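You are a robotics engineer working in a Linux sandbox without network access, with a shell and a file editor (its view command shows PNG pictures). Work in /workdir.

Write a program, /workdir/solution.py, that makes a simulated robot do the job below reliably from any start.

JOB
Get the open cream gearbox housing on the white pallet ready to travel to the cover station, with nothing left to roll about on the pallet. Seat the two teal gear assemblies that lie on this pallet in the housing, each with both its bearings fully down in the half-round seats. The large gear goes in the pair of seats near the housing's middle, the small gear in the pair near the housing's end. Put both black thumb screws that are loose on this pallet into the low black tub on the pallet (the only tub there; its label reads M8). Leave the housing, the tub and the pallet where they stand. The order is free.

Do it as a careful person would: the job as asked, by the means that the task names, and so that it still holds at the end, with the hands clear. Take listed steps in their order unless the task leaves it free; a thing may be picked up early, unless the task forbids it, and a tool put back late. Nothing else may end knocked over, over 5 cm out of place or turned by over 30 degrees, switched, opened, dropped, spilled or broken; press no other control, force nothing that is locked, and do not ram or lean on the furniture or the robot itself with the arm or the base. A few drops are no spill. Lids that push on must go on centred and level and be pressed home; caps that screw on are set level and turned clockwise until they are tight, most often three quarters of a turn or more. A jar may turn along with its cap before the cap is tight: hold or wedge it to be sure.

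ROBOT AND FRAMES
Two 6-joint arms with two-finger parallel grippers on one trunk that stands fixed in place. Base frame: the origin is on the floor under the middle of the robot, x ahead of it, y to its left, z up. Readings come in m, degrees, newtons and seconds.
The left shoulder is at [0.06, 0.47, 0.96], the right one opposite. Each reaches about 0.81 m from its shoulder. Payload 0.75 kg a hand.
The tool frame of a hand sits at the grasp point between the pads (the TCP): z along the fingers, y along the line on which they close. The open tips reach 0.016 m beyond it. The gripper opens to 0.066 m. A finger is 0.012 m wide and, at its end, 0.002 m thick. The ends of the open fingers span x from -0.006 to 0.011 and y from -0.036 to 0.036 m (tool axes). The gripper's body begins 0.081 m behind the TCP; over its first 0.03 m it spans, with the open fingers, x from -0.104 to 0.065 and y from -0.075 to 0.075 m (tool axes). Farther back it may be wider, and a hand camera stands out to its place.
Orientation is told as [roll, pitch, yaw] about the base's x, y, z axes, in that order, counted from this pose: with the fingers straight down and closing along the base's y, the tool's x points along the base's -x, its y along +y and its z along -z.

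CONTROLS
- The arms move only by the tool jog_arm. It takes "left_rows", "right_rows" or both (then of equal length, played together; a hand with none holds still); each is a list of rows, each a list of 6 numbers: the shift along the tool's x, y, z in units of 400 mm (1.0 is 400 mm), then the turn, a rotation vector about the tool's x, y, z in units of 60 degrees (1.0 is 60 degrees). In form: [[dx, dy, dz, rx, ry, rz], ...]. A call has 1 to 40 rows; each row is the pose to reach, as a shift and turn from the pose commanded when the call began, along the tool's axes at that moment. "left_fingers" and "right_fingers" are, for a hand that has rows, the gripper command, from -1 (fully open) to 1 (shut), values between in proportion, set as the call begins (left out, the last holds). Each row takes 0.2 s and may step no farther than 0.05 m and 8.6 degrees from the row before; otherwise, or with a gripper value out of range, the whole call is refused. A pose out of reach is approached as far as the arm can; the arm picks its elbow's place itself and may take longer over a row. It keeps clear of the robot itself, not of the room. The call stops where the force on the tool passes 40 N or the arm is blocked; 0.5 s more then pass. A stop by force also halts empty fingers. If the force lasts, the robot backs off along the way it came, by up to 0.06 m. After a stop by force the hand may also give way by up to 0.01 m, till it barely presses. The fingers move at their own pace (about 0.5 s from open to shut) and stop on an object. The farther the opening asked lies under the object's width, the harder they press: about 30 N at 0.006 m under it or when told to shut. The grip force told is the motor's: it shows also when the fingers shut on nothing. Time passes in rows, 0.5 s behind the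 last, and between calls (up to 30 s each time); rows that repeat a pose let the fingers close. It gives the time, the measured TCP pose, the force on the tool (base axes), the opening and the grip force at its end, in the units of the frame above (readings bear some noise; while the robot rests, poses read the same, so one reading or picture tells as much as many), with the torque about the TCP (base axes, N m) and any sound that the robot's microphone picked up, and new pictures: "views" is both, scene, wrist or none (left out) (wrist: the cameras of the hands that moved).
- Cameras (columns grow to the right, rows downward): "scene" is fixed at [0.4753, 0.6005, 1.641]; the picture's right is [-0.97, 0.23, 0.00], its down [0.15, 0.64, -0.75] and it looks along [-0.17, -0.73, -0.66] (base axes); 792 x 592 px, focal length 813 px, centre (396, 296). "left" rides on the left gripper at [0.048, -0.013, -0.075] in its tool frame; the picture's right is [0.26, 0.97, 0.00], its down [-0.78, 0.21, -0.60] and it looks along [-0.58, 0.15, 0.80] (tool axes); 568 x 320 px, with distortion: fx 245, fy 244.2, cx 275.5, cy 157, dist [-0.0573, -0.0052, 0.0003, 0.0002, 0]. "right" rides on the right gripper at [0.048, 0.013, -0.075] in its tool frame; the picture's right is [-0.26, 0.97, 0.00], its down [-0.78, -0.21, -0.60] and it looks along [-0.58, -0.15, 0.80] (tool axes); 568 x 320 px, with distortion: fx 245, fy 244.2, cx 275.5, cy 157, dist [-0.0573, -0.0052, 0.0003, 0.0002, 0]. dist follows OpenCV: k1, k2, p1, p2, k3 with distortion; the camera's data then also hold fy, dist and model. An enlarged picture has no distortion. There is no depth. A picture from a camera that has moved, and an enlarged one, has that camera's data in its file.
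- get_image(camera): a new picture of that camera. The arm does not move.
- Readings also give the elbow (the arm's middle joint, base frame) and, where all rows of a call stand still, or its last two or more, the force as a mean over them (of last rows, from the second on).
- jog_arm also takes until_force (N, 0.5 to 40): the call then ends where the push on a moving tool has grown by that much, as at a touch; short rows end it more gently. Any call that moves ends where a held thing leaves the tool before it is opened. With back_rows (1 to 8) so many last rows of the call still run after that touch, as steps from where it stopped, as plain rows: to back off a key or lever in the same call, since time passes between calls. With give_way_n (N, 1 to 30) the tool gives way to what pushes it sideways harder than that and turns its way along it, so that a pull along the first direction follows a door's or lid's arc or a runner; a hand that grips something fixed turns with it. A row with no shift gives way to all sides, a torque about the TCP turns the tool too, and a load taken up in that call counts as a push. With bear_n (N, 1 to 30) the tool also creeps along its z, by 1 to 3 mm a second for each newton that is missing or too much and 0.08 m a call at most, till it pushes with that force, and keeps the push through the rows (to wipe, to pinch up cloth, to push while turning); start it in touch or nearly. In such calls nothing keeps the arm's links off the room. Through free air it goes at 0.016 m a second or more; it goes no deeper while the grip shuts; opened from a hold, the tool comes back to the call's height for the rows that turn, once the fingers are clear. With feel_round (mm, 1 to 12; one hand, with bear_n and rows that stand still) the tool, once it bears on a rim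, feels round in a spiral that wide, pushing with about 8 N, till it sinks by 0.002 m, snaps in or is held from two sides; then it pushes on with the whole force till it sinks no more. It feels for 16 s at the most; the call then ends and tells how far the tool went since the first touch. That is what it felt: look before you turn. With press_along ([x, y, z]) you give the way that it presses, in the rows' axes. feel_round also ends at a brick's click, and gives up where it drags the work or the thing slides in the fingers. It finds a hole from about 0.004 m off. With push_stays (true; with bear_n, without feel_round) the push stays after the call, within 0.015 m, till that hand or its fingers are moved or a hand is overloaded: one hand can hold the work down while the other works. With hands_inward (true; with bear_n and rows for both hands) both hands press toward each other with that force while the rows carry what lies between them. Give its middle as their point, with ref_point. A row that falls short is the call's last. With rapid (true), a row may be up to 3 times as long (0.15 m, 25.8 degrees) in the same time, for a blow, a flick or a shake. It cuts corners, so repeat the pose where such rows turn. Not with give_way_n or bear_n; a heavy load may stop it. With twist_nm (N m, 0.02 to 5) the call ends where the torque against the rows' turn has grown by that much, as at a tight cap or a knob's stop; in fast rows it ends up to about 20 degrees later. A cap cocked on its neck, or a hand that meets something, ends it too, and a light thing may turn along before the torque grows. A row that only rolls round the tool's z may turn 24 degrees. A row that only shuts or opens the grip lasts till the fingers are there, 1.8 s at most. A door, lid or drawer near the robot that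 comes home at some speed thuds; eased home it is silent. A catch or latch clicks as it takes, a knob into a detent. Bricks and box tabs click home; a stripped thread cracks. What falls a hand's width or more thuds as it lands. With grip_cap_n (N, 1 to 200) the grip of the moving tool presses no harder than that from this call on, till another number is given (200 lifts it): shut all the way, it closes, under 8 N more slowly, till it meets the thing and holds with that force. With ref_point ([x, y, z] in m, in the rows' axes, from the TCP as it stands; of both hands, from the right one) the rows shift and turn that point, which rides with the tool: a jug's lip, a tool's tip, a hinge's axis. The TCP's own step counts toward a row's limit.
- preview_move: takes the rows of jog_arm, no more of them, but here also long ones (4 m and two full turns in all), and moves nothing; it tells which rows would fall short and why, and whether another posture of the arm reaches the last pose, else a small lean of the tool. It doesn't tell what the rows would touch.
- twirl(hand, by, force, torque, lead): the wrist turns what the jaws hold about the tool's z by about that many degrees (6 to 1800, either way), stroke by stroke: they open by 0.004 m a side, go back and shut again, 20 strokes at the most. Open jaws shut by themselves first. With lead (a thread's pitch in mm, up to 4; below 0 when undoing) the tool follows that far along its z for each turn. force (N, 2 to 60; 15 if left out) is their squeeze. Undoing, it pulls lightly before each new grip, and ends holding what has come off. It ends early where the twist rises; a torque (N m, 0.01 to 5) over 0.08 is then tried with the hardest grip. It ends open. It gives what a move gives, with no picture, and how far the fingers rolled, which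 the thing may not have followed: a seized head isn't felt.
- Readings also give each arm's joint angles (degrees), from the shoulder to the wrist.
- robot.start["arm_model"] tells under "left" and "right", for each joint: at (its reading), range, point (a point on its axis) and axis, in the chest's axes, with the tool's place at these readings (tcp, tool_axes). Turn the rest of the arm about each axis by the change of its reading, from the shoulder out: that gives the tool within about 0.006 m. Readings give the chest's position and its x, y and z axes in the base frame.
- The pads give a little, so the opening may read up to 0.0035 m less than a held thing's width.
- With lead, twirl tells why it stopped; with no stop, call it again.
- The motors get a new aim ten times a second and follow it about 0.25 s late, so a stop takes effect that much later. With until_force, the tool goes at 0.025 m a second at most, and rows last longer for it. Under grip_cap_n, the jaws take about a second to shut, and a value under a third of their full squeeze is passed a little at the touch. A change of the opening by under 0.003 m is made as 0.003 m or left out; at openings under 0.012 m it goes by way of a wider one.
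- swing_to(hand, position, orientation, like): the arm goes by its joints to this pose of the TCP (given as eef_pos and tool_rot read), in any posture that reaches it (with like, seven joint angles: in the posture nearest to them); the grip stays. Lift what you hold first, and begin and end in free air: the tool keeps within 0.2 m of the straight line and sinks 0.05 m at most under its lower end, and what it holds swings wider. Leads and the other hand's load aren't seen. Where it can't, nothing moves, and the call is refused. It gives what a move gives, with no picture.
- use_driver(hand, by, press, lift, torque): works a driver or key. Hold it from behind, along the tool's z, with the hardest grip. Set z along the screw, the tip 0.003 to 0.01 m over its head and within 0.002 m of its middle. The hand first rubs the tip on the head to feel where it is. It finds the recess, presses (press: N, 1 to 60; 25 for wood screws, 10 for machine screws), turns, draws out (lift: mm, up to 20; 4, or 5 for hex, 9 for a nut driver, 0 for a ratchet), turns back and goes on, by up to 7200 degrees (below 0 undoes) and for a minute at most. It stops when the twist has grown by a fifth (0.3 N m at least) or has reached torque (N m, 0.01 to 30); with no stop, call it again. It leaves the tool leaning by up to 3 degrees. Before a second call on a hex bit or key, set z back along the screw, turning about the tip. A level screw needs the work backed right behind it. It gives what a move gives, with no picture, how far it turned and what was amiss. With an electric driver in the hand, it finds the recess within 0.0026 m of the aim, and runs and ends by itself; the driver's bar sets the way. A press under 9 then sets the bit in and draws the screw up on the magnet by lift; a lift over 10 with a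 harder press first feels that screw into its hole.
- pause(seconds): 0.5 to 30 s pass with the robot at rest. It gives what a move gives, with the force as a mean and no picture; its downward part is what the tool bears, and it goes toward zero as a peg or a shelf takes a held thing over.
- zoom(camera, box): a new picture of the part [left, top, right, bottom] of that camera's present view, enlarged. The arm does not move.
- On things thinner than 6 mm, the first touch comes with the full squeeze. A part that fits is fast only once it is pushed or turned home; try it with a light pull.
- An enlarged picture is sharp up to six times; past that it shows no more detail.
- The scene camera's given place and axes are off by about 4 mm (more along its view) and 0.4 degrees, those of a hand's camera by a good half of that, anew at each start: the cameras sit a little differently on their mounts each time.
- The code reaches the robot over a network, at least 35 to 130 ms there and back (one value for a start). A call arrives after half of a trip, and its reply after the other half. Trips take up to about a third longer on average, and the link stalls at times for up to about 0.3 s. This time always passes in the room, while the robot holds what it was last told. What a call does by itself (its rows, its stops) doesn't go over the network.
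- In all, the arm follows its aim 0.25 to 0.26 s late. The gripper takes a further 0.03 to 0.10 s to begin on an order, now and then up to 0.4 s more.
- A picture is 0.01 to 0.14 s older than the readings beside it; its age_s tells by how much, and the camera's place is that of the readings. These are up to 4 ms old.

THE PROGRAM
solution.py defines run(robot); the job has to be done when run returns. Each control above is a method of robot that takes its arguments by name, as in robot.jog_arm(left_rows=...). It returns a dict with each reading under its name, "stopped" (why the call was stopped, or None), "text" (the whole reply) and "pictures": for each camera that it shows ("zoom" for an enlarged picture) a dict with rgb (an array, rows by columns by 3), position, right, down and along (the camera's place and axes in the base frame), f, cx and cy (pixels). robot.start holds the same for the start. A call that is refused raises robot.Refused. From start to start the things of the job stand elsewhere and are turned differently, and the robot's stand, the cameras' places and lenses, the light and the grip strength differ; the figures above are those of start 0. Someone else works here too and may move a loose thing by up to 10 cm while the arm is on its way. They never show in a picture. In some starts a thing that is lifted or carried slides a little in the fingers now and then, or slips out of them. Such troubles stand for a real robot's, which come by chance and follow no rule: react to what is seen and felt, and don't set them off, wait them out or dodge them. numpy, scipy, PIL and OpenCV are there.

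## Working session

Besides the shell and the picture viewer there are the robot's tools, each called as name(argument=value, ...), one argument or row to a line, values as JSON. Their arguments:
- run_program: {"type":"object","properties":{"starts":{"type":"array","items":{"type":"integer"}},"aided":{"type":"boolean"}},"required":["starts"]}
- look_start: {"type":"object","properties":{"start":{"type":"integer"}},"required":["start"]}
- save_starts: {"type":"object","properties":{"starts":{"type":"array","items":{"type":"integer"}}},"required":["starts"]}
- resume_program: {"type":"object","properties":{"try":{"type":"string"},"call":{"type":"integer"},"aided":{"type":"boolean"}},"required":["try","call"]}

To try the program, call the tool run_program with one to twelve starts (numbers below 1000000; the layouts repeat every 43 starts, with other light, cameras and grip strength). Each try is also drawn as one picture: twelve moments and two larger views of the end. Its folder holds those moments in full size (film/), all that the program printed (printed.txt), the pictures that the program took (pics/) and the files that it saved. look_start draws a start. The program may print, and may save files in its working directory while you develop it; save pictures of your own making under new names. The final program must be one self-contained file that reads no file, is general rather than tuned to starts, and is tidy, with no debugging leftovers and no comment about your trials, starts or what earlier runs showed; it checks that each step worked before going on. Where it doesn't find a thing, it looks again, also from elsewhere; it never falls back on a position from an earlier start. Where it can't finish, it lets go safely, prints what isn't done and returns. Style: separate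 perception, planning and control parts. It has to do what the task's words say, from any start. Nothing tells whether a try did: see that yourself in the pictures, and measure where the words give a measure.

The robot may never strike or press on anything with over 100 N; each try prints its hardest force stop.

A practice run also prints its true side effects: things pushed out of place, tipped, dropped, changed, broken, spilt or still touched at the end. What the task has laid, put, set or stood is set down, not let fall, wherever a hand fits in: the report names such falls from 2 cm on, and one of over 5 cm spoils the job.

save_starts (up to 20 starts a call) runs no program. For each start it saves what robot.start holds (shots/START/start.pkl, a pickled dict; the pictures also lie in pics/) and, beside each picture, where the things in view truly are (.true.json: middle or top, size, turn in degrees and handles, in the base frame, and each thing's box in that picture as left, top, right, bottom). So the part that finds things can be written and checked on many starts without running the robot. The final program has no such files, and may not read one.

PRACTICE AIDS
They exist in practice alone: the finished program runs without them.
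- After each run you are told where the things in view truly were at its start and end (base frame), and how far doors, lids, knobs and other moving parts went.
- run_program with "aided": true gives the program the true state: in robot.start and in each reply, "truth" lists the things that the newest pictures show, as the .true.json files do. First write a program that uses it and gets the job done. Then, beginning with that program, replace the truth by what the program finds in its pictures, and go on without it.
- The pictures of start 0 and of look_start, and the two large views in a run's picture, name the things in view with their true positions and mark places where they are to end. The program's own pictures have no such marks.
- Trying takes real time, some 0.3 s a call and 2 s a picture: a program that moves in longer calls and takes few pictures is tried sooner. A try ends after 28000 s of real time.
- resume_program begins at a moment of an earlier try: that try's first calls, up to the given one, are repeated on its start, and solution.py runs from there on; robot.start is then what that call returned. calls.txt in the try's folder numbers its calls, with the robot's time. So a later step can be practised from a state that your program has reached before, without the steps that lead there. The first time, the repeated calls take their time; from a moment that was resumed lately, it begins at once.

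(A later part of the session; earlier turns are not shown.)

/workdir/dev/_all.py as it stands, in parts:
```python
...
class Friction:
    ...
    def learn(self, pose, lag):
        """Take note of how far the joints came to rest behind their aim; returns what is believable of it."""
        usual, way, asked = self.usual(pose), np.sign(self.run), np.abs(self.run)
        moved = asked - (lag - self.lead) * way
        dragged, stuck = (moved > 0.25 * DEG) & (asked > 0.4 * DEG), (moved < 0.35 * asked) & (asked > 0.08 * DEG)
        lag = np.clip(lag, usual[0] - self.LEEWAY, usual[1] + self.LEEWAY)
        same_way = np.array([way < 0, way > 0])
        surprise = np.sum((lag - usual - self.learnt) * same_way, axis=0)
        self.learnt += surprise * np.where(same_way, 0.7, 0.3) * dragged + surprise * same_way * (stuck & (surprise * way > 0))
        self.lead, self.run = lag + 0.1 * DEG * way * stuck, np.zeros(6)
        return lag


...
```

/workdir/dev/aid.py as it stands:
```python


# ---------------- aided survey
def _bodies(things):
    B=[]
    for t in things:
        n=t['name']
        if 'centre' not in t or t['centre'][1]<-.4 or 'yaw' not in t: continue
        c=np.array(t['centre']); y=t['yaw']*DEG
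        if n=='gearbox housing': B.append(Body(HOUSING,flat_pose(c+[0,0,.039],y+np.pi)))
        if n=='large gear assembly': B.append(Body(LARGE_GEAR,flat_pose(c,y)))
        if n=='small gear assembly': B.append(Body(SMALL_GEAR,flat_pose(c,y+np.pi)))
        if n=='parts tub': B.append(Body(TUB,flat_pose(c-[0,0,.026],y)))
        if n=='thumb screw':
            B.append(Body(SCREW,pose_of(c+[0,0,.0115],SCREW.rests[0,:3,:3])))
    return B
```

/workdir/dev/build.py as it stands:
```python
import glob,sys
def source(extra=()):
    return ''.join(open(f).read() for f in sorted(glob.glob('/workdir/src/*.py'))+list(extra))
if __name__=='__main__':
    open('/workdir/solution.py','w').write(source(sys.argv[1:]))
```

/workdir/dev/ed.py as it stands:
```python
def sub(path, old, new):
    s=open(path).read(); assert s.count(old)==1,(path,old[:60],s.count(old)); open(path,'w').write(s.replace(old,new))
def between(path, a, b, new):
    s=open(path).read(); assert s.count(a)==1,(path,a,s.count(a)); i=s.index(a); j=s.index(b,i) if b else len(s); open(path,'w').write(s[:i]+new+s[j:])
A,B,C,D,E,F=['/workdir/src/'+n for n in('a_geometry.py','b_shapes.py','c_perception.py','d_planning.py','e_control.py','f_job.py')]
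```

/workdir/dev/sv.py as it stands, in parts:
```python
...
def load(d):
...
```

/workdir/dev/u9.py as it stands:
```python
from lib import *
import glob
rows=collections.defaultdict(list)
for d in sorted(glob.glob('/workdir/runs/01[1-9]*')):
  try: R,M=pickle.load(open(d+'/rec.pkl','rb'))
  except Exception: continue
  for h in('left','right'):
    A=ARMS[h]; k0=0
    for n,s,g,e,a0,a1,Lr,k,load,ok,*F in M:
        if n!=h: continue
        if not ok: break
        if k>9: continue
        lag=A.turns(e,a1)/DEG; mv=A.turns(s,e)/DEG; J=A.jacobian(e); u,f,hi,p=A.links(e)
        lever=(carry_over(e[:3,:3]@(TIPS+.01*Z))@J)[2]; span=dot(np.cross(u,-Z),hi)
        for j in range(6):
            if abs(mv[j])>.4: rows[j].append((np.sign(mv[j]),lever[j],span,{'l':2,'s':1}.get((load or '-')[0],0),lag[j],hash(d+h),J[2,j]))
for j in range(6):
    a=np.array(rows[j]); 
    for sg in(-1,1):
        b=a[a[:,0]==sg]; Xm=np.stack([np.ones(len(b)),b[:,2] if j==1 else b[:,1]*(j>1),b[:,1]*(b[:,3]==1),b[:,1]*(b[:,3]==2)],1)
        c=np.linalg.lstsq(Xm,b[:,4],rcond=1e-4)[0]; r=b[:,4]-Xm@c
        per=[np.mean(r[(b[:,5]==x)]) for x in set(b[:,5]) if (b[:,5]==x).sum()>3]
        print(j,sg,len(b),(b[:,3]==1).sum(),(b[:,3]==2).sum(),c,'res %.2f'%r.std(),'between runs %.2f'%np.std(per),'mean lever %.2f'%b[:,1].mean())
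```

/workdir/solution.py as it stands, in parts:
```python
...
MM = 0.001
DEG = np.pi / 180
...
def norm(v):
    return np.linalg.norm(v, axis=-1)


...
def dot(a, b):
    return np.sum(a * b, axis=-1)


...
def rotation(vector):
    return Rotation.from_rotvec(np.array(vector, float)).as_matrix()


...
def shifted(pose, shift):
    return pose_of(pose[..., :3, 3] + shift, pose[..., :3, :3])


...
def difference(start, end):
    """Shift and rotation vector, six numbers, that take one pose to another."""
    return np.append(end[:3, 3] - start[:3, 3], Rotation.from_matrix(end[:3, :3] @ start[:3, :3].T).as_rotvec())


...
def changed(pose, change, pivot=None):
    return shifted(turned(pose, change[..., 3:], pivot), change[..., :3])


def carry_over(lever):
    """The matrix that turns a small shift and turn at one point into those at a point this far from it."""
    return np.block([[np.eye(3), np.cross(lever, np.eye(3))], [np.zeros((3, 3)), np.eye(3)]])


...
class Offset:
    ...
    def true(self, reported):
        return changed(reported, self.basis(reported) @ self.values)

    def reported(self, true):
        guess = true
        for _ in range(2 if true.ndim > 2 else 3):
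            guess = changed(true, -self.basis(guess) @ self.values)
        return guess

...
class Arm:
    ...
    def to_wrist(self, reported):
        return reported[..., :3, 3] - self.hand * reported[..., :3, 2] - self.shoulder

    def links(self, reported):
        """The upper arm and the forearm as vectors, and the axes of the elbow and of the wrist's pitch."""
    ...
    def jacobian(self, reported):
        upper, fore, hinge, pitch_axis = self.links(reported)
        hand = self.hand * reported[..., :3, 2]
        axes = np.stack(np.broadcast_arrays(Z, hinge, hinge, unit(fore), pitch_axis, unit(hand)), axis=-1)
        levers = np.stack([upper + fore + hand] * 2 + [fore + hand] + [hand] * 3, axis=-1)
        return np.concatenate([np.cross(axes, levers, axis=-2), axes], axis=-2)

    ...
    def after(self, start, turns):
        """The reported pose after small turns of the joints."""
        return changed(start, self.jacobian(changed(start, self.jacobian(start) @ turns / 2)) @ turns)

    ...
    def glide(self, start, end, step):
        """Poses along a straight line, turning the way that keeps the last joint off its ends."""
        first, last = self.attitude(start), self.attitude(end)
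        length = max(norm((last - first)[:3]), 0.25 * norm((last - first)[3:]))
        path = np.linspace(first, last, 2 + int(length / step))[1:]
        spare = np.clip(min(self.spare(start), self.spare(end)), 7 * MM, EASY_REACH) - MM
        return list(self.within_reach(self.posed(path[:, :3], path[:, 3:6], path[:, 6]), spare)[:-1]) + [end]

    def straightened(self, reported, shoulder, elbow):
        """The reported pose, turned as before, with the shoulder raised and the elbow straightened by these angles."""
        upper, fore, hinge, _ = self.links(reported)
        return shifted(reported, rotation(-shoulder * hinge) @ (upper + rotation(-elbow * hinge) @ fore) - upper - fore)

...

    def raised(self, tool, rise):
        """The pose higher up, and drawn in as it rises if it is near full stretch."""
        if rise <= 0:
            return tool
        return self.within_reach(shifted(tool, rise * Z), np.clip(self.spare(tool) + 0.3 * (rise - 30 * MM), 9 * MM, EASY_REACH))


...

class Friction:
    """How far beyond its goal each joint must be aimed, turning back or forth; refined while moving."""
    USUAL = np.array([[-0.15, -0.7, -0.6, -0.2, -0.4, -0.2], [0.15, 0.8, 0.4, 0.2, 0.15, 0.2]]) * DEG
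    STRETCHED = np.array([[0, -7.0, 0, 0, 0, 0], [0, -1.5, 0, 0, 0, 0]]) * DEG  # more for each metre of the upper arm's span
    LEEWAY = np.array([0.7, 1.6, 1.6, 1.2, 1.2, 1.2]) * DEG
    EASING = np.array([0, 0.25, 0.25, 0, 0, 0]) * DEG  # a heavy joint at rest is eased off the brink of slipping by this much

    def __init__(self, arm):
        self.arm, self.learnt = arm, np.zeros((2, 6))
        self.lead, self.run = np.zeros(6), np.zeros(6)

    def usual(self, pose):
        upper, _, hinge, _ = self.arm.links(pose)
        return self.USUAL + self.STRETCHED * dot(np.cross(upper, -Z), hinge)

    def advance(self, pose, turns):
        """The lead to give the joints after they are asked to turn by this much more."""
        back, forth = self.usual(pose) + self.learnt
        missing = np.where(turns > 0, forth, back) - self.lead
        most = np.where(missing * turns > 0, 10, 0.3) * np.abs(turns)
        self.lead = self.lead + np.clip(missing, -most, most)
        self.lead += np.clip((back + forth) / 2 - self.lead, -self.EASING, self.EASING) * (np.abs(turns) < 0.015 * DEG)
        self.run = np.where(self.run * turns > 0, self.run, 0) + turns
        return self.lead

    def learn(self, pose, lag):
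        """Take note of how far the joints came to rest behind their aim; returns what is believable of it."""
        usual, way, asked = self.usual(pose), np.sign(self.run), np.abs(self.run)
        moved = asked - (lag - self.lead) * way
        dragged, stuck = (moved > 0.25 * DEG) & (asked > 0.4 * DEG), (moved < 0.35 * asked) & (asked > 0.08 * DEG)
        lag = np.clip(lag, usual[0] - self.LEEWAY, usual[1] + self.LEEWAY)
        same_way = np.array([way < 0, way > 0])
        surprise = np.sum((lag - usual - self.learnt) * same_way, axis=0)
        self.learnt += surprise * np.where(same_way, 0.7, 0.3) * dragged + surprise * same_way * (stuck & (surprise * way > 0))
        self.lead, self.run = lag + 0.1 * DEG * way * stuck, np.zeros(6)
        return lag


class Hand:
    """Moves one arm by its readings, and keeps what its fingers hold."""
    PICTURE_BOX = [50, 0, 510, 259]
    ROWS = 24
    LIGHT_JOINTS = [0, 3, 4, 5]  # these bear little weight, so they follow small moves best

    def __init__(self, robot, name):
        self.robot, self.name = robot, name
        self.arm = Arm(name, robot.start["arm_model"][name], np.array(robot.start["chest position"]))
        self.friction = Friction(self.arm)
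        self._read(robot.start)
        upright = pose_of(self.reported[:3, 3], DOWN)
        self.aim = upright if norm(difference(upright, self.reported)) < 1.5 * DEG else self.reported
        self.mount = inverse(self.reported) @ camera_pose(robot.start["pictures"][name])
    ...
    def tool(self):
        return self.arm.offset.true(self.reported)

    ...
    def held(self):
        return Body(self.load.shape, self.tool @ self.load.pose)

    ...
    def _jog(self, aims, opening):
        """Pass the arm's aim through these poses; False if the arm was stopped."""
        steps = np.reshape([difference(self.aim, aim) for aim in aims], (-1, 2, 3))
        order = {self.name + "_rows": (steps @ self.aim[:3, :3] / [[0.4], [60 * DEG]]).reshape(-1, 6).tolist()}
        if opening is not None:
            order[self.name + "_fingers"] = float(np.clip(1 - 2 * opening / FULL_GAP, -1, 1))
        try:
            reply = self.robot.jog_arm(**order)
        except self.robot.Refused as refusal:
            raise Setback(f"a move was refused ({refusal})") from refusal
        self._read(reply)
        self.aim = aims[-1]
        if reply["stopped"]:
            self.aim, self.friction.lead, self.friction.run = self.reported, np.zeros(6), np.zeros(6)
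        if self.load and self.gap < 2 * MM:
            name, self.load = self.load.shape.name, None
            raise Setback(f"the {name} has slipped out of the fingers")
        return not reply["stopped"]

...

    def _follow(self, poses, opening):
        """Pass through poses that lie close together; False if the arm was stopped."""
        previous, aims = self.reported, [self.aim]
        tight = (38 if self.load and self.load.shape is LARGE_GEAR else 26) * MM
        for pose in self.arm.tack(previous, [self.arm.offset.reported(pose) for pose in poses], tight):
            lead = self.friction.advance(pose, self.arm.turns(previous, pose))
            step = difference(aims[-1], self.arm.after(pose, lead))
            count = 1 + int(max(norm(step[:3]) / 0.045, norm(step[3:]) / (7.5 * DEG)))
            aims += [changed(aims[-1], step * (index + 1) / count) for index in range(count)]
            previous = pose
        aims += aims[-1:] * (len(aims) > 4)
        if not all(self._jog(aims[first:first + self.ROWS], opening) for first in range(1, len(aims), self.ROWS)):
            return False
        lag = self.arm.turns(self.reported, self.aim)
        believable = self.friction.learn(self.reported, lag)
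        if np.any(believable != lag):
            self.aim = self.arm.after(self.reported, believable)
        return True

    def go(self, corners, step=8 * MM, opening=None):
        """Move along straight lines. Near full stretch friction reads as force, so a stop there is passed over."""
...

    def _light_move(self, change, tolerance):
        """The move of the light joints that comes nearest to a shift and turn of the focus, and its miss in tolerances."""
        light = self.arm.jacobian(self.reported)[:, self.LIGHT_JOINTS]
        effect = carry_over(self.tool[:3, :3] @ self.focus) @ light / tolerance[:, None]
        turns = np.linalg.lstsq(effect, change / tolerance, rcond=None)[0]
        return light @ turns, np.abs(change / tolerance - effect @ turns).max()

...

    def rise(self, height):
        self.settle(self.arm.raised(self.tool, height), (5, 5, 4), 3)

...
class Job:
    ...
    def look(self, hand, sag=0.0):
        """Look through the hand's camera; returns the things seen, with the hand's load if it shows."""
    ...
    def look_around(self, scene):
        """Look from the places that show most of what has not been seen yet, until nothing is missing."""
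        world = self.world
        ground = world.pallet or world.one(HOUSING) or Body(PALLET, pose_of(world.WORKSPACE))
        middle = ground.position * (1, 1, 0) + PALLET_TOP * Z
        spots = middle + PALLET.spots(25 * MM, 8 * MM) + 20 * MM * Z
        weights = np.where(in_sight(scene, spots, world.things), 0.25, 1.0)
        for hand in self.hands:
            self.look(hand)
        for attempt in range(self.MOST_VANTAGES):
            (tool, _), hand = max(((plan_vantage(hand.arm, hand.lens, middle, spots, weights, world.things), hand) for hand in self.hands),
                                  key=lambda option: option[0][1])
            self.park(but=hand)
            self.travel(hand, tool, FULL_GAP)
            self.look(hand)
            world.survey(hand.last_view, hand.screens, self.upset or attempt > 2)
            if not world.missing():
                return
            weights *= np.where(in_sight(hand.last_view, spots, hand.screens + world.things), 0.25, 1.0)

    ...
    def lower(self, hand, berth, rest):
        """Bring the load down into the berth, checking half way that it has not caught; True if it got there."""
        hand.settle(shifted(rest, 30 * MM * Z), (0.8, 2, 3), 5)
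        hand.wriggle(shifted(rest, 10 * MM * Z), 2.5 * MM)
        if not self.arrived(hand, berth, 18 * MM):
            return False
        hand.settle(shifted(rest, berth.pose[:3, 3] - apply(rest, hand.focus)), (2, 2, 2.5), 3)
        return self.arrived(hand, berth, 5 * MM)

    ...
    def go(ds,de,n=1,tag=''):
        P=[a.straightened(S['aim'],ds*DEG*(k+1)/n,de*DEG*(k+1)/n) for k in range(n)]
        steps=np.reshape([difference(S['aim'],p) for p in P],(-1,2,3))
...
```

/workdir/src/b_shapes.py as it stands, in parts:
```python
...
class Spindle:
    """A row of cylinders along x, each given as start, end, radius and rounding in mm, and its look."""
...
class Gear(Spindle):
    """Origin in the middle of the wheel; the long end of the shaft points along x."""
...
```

View /workdir/runs/020_start2/film.png

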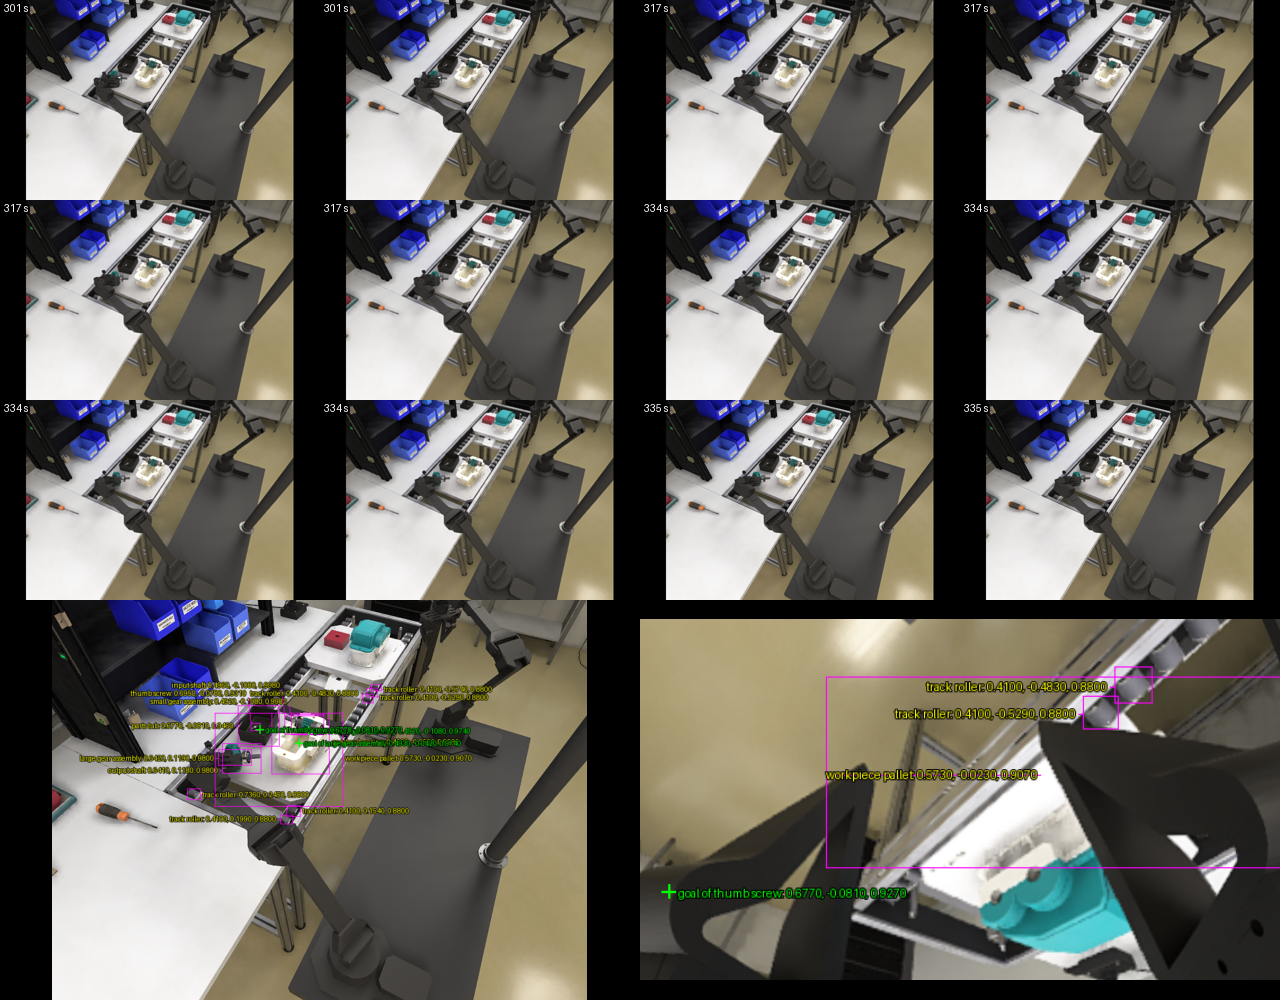

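```bash
cd /workdir/dev && python u9.py; grep -n "class Gear" -A32 ../src/b_shapes.py | head -70; grep -n "^LARGE_GEAR\|^SMALL_GEAR\|^SCREW\|^class \|grip_width" ../src/b_shapes.py
```

```text
0 -1 139 16 6 [-0.15  0.    0.    0.  ] res 0.38 between runs 0.36 mean lever 0.00
0 1 47 8 2 [0.21 0.   0.   0.  ] res 0.29 between runs 0.28 mean lever 0.00
1 -1 91 18 10 [-0.65 -7.46  0.76  0.93] res 0.44 between runs 0.32 mean lever -0.60
1 1 172 20 4 [ 0.84 -3.13  0.62 -0.95] res 0.39 between runs 0.26 mean lever -0.59
2 -1 194 30 10 [-0.03  1.03  0.5  -0.34] res 0.55 between runs 0.28 mean lever -0.40
2 1 146 28 18 [-0.01 -1.01  0.43  0.34] res 0.43 between runs 0.28 mean lever -0.39
3 -1 116 28 16 [-0.16  1.31  3.04  0.61] res 0.39 between runs 0.33 mean lever -0.02
3 1 162 33 13 [0.12 1.11 2.97 1.91] res 0.37 between runs 0.23 mean lever -0.04
4 -1 209 38 20 [-0.53  1.41 -1.82 -0.  ] res 0.39 between runs 0.29 mean lever -0.08
4 1 137 23 9 [0.08 2.99 1.68 2.32] res 0.42 between runs 0.33 mean lever -0.08
5 -1 179 35 11 [ -0.14 131.75  40.63  17.51] res 0.34 between runs 0.16 mean lever 0.00
5 1 131 32 19 [  0.09 442.65  93.3  132.41] res 0.33 between runs 0.19 mean lever 0.00
249:class Gear(Spindle):
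250-    """Origin in the middle of the wheel; the long end of the shaft points along x."""
251-    least_share, least_count = 0.52, 70
252-    span = 44 * MM  # from the middle to the middle of a bearing
253-
254-    def __init__(self, name, wheel_radius, wheel_width, hub_radius, short_end, grip_radii):
255-        discs = [(-wheel_width / 2, wheel_width / 2, wheel_radius, 0, "teal"), (-51, -37, 23.5, 1, "metal"), (37, 51, 23.5, 1, "metal")]
256-        shaft = [(-37, 37, hub_radius, 0, "dark"), (-short_end, -51, 6.85, 0.5, "dark"), (51, 88.5, 6.85, 0.5, "dark")]
257-        super().__init__(name, discs + shaft, wheel_width, 2.5)
258-        self.discs = Spindle(name, discs, wheel_width, 2.5)
259-        self.grip_radii = np.array(grip_radii) * MM  # how far from the axis the fingertips may take the wheel
260-        self.rests = lying(wheel_radius * MM, range(0, 360, 8))
261-        self.odd_rests = np.vstack([lying(height * MM, range(0, 360, 8), pitch) for pitch in (-16, 0, 16)
262-                                    for height in (wheel_radius, 85, 78 + wheel_radius)])
263-
264-    def edges(self, eye):
265-        """The outline, and the rims of the bearings' black seals, which lie a little deeper than their faces."""
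266-        parts = [super().edges(eye)]
267-        for x, way in ((-51, -1), (-37, 1), (37, -1), (51, 1)):
268-            sight = unit(eye - x * MM * X)
269-            if way * sight[0] > 0.2:
270-                parts.append(arc_edge((x * X + 0.9 * sight * (0, 1, 1) / abs(sight[0])) * MM, Y, Z, 19.6 * MM, 2 * np.pi, -1, self.step))
271-        return Edges.join(parts)
272-
273-
274-class Screw(Spindle):
275-    """Origin in the middle of the knob; x points away from the shank."""
276-    least_share, least_count = 0.7, 40
277-    span = 14 * MM
278-    rests = lying(28.5 * MM, [0], -90)
279-    odd_rests = np.vstack([lying(8 * MM, range(0, 360, 20), -14), lying(5.5 * MM, [0], 90)])
280-
281-    def __init__(self):
11:class Edges:
77:class Pallet:
110:class Housing:
168:class Tub:
209:class Spindle:
213:    def __init__(self, name, cylinders, grip_width, step):
214:        self.name, self.grip_width, self.step = name, grip_width * MM, step * MM
249:class Gear(Spindle):
274:class Screw(Spindle):
286:LARGE_GEAR, SMALL_GEAR = Gear("large gear", 46, 24, 14.1, 66, (23, 28, 33)), Gear("small gear", 24, 27, 12, 59, (16.5,))
290:class Convex:
302:class Body:
335:class Fingertips:
373:class Bulk:
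```

```bash
cd /workdir && cp -r src /tmp/src_before_tack2 && cat > /tmp/e.py <<'E'
import sys; sys.path.insert(0,'/workdir/dev')
from ed import *
between(D,"    def straightened(self","    def raised(self",'''    def straightened(self, reported, angle):
        """The reported pose, turned as before, with the elbow straightened by this angle."""
        _, fore, hinge, _ = self.links(reported)
        return shifted(reported, rotation(-angle * hinge) @ fore - fore)

    def tack(self, start, path, tight):
        """Reported poses along a path. Where the reach to spare is tight, friction reads as a great force
        if the shoulder rises while the elbow bends; so there the two take turns, which leads above the path."""
        poses, owed = [start], 0.0
        for previous, pose in zip([start] + path, path):
            shoulder, elbow = self.turns(previous, pose)[1:3]
            against = shoulder < -0.03 * abs(elbow) - 0.015 * DEG and self.upper + self.fore - norm(self.to_wrist(poses[-1])) < tight
            owed += max(elbow - 0.2 * shoulder, 0) * against
            poses.append(self.straightened(pose, owed))
            if owed > 8 * DEG or (owed > 0.5 * DEG and (pose is path[-1] or not against)):
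                poses += [self.straightened(pose, left) for left in np.linspace(owed, 0, 2 + int(owed / (2.5 * DEG)))[1:]]
                owed = 0.0
        return poses[1:]

''')
between(E,"class Friction:","    def learn(self",'''class Friction:
    """How far beyond its goal each joint must be aimed, turning back or forth; refined while moving."""
    USUAL = np.array([[-0.15, -0.7, -0.6, -0.2, -0.4, -0.2], [0.15, 0.8, 0.4, 0.2, 0.15, 0.2]]) * DEG
    STRETCHED = np.array([[0, -7.0, 0, 0, 0, 0], [0, -1.5, 0, 0, 0, 0]]) * DEG  # more for each metre of the upper arm's span
    LOADED = np.array([[0, -3.3, -1.1, 0, -0.5, 0], [0, -1.7, -0.7, 0, -0.5, 0]]) * DEG  # and for each kilogram in the hand
    LEEWAY = np.array([0.7, 1.6, 1.6, 1.2, 1.2, 1.2]) * DEG
    EASING = np.array([0, 3, 0.4, 0, 0, 0]) * DEG  # how fast a heavy joint at rest is eased off the brink of slipping

    def __init__(self, arm):
        self.arm, self.learnt, self.mass = arm, np.zeros((2, 6)), 0.0
        self.lead, self.run = np.zeros(6), np.zeros(6)

    def usual(self, pose):
        upper, _, hinge, _ = self.arm.links(pose)
        return self.USUAL + self.STRETCHED * dot(np.cross(upper, -Z), hinge) + self.LOADED * self.mass

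    def relax(self, pose):
        """The lead at which the joints push on nothing, where a stop leaves them."""
        back, forth = self.usual(pose) + self.learnt - self.LOADED * self.mass
        self.lead, self.run = 0.3 * back + 0.7 * forth, np.zeros(6)
        return self.lead

    def advance(self, pose, turns):
        """The lead to give the joints after they are asked to turn by this much more.

        While only one of shoulder and elbow turns, the other leans the same way, so that their friction reads as little force.
        """
        back, forth = self.usual(pose) + self.learnt
        other = turns[[0, 2, 1, 3, 4, 5]]
        resting = (self.EASING > 0) & (np.abs(turns) < 0.015 * DEG + 0.03 * np.abs(other))
        leaning = np.where(resting, np.clip(other / (0.1 * DEG), -0.4, 0.4), np.sign(turns))
        missing = (back + forth) / 2 + leaning * (forth - back) / 2 - self.lead
        most = np.where(resting, self.EASING, np.where(missing * turns > 0, 10, 0.3) * np.abs(turns))
        self.lead = self.lead + np.clip(missing, -most, most)
        self.run = np.where(self.run * turns > 0, self.run, 0) + turns * ~resting
        return self.lead

''')
sub(E,"    LIGHT_JOINTS = [0, 3, 4, 5]  # these bear little weight, so they follow small moves best\n",
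"""    LIGHT_JOINTS = np.array([1, 0, 0, 1, 1, 1])  # the less weight a joint bears, the better it follows small moves
    ALL_BUT_SHOULDER = np.array([1, 0, 1, 1, 1, 1])
""")
sub(E,"            self.aim, self.friction.lead, self.friction.run = self.reported, np.zeros(6), np.zeros(6)\n",
"            self.aim = self.arm.after(self.reported, self.friction.relax(self.reported))\n")
between(E,"    def _follow(self","        aims += aims[-1:]",'''    def _aims_to(self, start, end):
        """Aims a row apart. Lifting a gear, the shoulder is led slowly, or it sticks."""
        step = difference(start, end)
        lift = -self.arm.turns(start, end)[1] * (self.friction.mass > 0)
        count = 1 + int(max(norm(step[:3]) / 0.045, norm(step[3:]) / (7.5 * DEG), lift / DEG))
        return [changed(start, step * (index + 1) / count) for index in range(count)]

    def _follow(self, poses, opening):
        """Pass through poses that lie close together; False if the arm was stopped."""
        previous, aims = self.reported, [self.aim]
        self.friction.mass = self.load.shape.mass if self.load else 0.0
        for pose in self.arm.tack(previous, [self.arm.offset.reported(pose) for pose in poses], 26 * MM + 0.055 * self.friction.mass):
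            before, lead = self.friction.lead, self.friction.advance(pose, self.arm.turns(previous, pose))
            if np.abs(lead - before).max() > 0.8 * DEG:
                aims += self._aims_to(aims[-1], self.arm.after(previous, lead))
            aims += self._aims_to(aims[-1], self.arm.after(pose, lead))
            previous = pose
''')
between(E,"    def _light_move(self","    def rise(self",'''    def _nearest_move(self, joints, change, tolerance):
        """The turns of these joints that come nearest to a shift and turn of the focus, and their miss in tolerances."""
        tolerance = np.append(np.array(tolerance) * MM, [1.2 * DEG] * 3)
        effect = carry_over(self.tool[:3, :3] @ self.focus) @ self.arm.jacobian(self.reported) * joints / tolerance[:, None]
        turns = np.linalg.lstsq(effect, change / tolerance, rcond=1e-6)[0]
        return turns, np.abs(change / tolerance - effect @ turns).max()

    def _easiest(self, goal, tolerance):
        """The pose within the tolerance of the goal that spares the heavy joints most; None if the hand is there."""
        error = np.append(self.miss(goal), difference(self.tool, goal)[3:])
        for joints, allowed in ((0, 1), (self.LIGHT_JOINTS, 0.7), (self.ALL_BUT_SHOULDER, 0.7)):
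            turns, miss = self._nearest_move(joints, error, tolerance)
            if miss < allowed:
                return self.arm.offset.true(self.arm.after(self.reported, turns)) if turns.any() else None
        return goal

    def settle(self, goal, tolerance, tries=4):
        """Correct until the focus is within the tolerance, in mm for each base axis, of its goal."""
        for _ in range(tries):
            pose = self._easiest(goal, tolerance)
            if pose is None:
                return
            self.go([pose])

    def wriggle(self, goal, tolerance, sway):
        """Go slowly to the goal, swaying along the line between the fingers, so that a load that lands on an edge slides off it."""
        goal = self._easiest(goal, tolerance)
        if goal is not None:
            turns, _ = self._nearest_move(self.LIGHT_JOINTS, np.append(sway * self.tool[:3, 1], np.zeros(3)), (1, 1, 1))
            move = self.arm.jacobian(self.reported) @ turns
            path = zip(self.arm.glide(self.tool, goal, MM), itertools.cycle((0.6, 1, 0, -0.6, -1, 0)))
            self._follow([changed(pose, phase * move) for pose, phase in path] + [goal], None)

''')
sub(F,"hand.wriggle(shifted(rest, 10 * MM * Z), 2.5 * MM)","hand.wriggle(shifted(rest, 10 * MM * Z), (0.8, 2, 3), 2.5 * MM)")
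sub(F,"""        self.look(hand)
        hand.rise(28 * MM)
""","""        self.look(hand)
        body.pose = hand.held.pose
        hand.rise(28 * MM)
""")
sub(B,"def __init__(self, name, wheel_radius, wheel_width, hub_radius, short_end, grip_radii):","def __init__(self, name, mass, wheel_radius, wheel_width, hub_radius, short_end, grip_radii):")
sub(B,"        self.discs = Spindle(name, discs, wheel_width, 2.5)\n","        self.mass, self.discs = mass, Spindle(name, discs, wheel_width, 2.5)\n")
sub(B,'Gear("large gear", 46, 24, 14.1, 66, (23, 28, 33)), Gear("small gear", 24, 27, 12, 59, (16.5,))','Gear("large gear", 0.3, 46, 24, 14.1, 66, (23, 28, 33)), Gear("small gear", 0.17, 24, 27, 12, 59, (16.5,))')
sub(B,"    span = 14 * MM\n","    span, mass = 14 * MM, 0.0\n")
E
python /tmp/e.py && sed -n 272,290p src/b_shapes.py && python dev/build.py dev/log.py dev/aid.py && python -c "import ast;ast.parse(open('solution.py').read())"
```

```text
class Screw(Spindle):
    """Origin in the middle of the knob; x points away from the shank."""
    least_share, least_count = 0.7, 40
    span, mass = 14 * MM, 0.0
    rests = lying(28.5 * MM, [0], -90)
    odd_rests = np.vstack([lying(8 * MM, range(0, 360, 20), -14), lying(5.5 * MM, [0], 90)])

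    def __init__(self):
        super().__init__("thumb screw", [(-5.5, 5.5, 9, 0.7, "dark"), (-11.5, -5.5, 5.5, 0, None), (-28.5, -11.5, 3, 0.5, "metal")], 18, 1.5)


PALLET, HOUSING, TUB, SCREW = Pallet(), Housing(), Tub(), Screw()
LARGE_GEAR, SMALL_GEAR = Gear("large gear", 0.3, 46, 24, 14.1, 66, (23, 28, 33)), Gear("small gear", 0.17, 24, 27, 12, 59, (16.5,))
GEARS = LARGE_GEAR, SMALL_GEAR


class Convex:
```

```bash
cd /workdir && cat > /tmp/e.py <<'E'
import sys; sys.path.insert(0,'/workdir/dev')
from ed import *
sub(E,"EASING = np.array([0, 3, 0.4, 0, 0, 0])","EASING = np.array([0, 3, 0.3, 0, 0, 0])")
sub(E,"""        self.lead, self.run = np.zeros(6), np.zeros(6)

    def usual""","""        self.lead, self.run, self.eased = np.zeros((3, 6))  # run: how far each joint has last been asked to turn one way

    def usual""")
sub(E,"""        self.lead = self.lead + np.clip(missing, -most, most)
        self.run = np.where(self.run * turns > 0, self.run, 0) + turns * ~resting
""","""        change = np.clip(missing, -most, most)
        self.lead, self.eased = self.lead + change, (self.eased + change) * resting
        self.run = np.where(resting, self.run, self.run * (self.run * turns > 0) + turns)
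""")
sub(E,"surprise = np.sum((lag - usual - self.learnt) * same_way, axis=0)","surprise = np.sum((lag - self.eased - usual - self.learnt) * same_way, axis=0)")
E
python /tmp/e.py && python dev/build.py dev/log.py dev/aid.py
```

```text
(no output)
```

run_program(
  starts=[2,3],
  aided=true,
)

```text
start 2: the program ran to its end; ended at 354 s after 171 calls; force stops 1, the hardest at 40 N; side effects: none; picture: runs/021_start2/film.png
truly, at the start (base frame, m): small gear assembly middle [0.523, 0.127, 0.944], turned 180.0 degrees; near housing's input seat top [0.495, -0.093, 0.974], turned 180.0 degrees; large gear assembly middle [0.673, 0.102, 0.966], turned 180.0 degrees; near housing's output seat top [0.495, -0.027, 0.974], turned 180.0 degrees; thumb screw middle [0.427, 0.107, 0.937], turned 134.0 degrees; parts tub middle [0.677, -0.064, 0.946], turned 100.0 degrees; thumb screw middle [0.392, -0.149, 0.937], turned 13.0 degrees; track roller middle [0.41, -0.165, 0.88], turned to 0.0 degrees (shut 0.0, open 360.0); gearbox housing middle [0.495, -0.041, 0.959], turned 180.0 degrees; track roller middle [0.41, -0.21, 0.88], turned to 0.0 degrees (shut 0.0, open 360.0); track roller middle [0.41, -0.256, 0.88], turned to 0.0 degrees (shut 0.0, open 360.0); track roller middle [0.41, -0.301, 0.88], turned to 0.0 degrees (shut 0.0, open 360.0); track roller middle [0.41, -0.347, 0.88], turned to 0.0 degrees (shut 0.0, open 360.0); track roller middle [0.41, -0.392, 0.88], turned to 0.0 degrees (shut 0.0, open 360.0); workpiece pallet middle [0.573, -0.008, 0.907], turned 180.0 degrees; track roller middle [0.41, 0.154, 0.88], turned to 0.0 degrees (shut 0.0, open 360.0)
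truly, at the end (base frame, m): small gear assembly middle [0.494, -0.091, 0.998], turned -180.0 degrees; near housing's input seat top [0.495, -0.091, 0.974], turned -180.0 degrees; large gear assembly middle [0.496, -0.025, 0.998], turned -180.0 degrees; near housing's output seat top [0.495, -0.025, 0.974], turned -180.0 degrees; thumb screw middle [0.396, 0.033, 0.929], turned 157.0 degrees; parts tub middle [0.677, -0.063, 0.946], turned 100.0 degrees; thumb screw middle [0.696, -0.056, 0.931], turned 114.0 degrees; track roller middle [0.41, -0.574, 0.88], turned to -0.0 degrees (shut 0.0, open 360.0); track roller middle [0.41, -0.529, 0.88], turned to 0.0 degrees (shut 0.0, open 360.0); track roller middle [0.41, -0.483, 0.88], turned to 0.0 degrees (shut 0.0, open 360.0); gearbox cover middle [0.514, -0.719, 1.029], turned 180.0 degrees; track roller middle [0.41, -0.438, 0.88], turned to 0.0 degrees (shut 0.0, open 360.0); gearbox housing middle [0.514, -0.719, 0.959], turned 180.0 degrees; track roller middle [0.41, -0.392, 0.88], turned to 0.0 degrees (shut 0.0, open 360.0); track roller middle [0.41, -0.347, 0.88], turned to 0.0 degrees (shut 0.0, open 360.0); track roller middle [0.41, -0.301, 0.88], turned to 0.0 degrees (shut 0.0, open 360.0)
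truly, parts that move: track roller turns from 0 (shut) to 360 (open) degrees: 0 at the start, 0 to 0 on the way, 0 at the end; track roller turns from 0 (shut) to 360 (open) degrees: 0 at the start, 0 to 0 on the way, 0 at the end; track roller turns from 0 (shut) to 360 (open) degrees: 0 at the start, 0 to 0 on the way, 0 at the end; track roller turns from 0 (shut) to 360 (open) degrees: 0 at the start, 0 to 0 on the way, 0 at the end; track roller turns from 0 (shut) to 360 (open) degrees: 0 at the start, 0 to 0 on the way, 0 at the end; track roller turns from 0 (shut) to 360 (open) degrees: 0 at the start, 0 to 0 on the way, 0 at the end; track roller turns from 0 (shut) to 360 (open) degrees: 0 at the start, -0.1 to 6.5 on the way, 5.9 at the end; track roller turns from 0 (shut) to 360 (open) degrees: -0 at the start, -0 to -0 on the way, -0 at the end
Setback: the thumb screw is not where it was.
Not done: a thumb screw is not in the tub.

start 3: the program ran to its end; ended at 358 s after 158 calls; force stops 0; side effects: thumb screw was let fall 3 cm into its place; thumb screw was let fall 2 cm into its place; picture: runs/021_start3/film.png
truly, at the start (base frame, m): small gear assembly middle [0.473, 0.177, 0.944], turned 180.0 degrees; near housing's input seat top [0.499, -0.068, 0.974], turned -177.0 degrees; large gear assembly middle [0.623, 0.152, 0.966], turned 180.0 degrees; near housing's output seat top [0.496, -0.002, 0.974], turned -177.0 degrees; thumb screw middle [0.353, 0.105, 0.937], turned -111.0 degrees; parts tub middle [0.642, -0.042, 0.946], turned -94.0 degrees; thumb screw middle [0.35, -0.074, 0.937], turned 162.0 degrees; track roller middle [0.36, -0.115, 0.88], turned to 0.0 degrees (shut 0.0, open 360.0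); track roller middle [0.36, -0.16, 0.88], turned to 0.0 degrees (shut 0.0, open 360.0); gearbox housing middle [0.497, -0.016, 0.959], turned -177.0 degrees; input shaft middle [0.477, 0.177, 0.944], turned to -0.0 degrees (shut 0.0, open 360.0); track roller middle [0.36, 0.204, 0.88], turned to 0.0 degrees (shut 0.0, open 360.0); track roller middle [0.36, -0.206, 0.88], turned to 0.0 degrees (shut 0.0, open 360.0); track roller middle [0.36, 0.249, 0.88], turned to 0.0 degrees (shut 0.0, open 360.0); track roller middle [0.36, -0.251, 0.88], turned to 0.0 degrees (shut 0.0, open 360.0); track roller middle [0.36, 0.295, 0.88], turned to 0.0 degrees (shut 0.0, open 360.0)
truly, at the end (base frame, m): small gear assembly middle [0.5, -0.069, 0.998], turned 3.0 degrees; near housing's input seat top [0.499, -0.069, 0.974], turned -177.0 degrees; large gear assembly middle [0.497, -0.003, 0.998], turned -177.0 degrees; near housing's output seat top [0.496, -0.003, 0.974], turned -177.0 degrees; thumb screw middle [0.65, -0.083, 0.931], turned -62.0 degrees; parts tub middle [0.642, -0.044, 0.946], turned -94.0 degrees; thumb screw middle [0.659, -0.009, 0.931], turned 152.0 degrees; gearbox cover middle [0.464, -0.669, 1.029], turned 180.0 degrees; track roller middle [0.36, -0.524, 0.88], turned to -0.0 degrees (shut 0.0, open 360.0); track roller middle [0.36, -0.479, 0.88], turned to 0.0 degrees (shut 0.0, open 360.0); gearbox housing middle [0.464, -0.669, 0.959], turned 180.0 degrees; track roller middle [0.36, -0.433, 0.88], turned to 0.0 degrees (shut 0.0, open 360.0); track roller middle [0.36, -0.388, 0.88], turned to 0.0 degrees (shut 0.0, open 360.0); track roller middle [0.36, -0.342, 0.88], turned to 0.0 degrees (shut 0.0, open 360.0); workpiece pallet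 middle [0.523, -0.678, 0.907], turned 180.0 degrees; track roller middle [0.36, -0.297, 0.88], turned to 0.0 degrees (shut 0.0, open 360.0)
truly, parts that move: track roller turns from 0 (shut) to 360 (open) degrees: 0 at the start, 0 to 0 on the way, 0 at the end; track roller turns from 0 (shut) to 360 (open) degrees: 0 at the start, 0 to 0 on the way, 0 at the end; input shaft turns from 0 (shut) to 360 (open) degrees: -0 at the start, -48.5 to 0.4 on the way, -48.5 at the end; track roller turns from 0 (shut) to 360 (open) degrees: 0 at the start, -5.3 to 0 on the way, -5 at the end; track roller turns from 0 (shut) to 360 (open) degrees: 0 at the start, 0 to 0 on the way, 0 at the end; track roller turns from 0 (shut) to 360 (open) degrees: 0 at the start, 0 to 0 on the way, 0 at the end; track roller turns from 0 (shut) to 360 (open) degrees: 0 at the start, 0 to 0 on the way, 0 at the end; track roller turns from 0 (shut) to 360 (open) degrees: 0 at the start, 0 to 0 on the way, 0 at the end
Both gears are seated, and both screws are in the tub.
```

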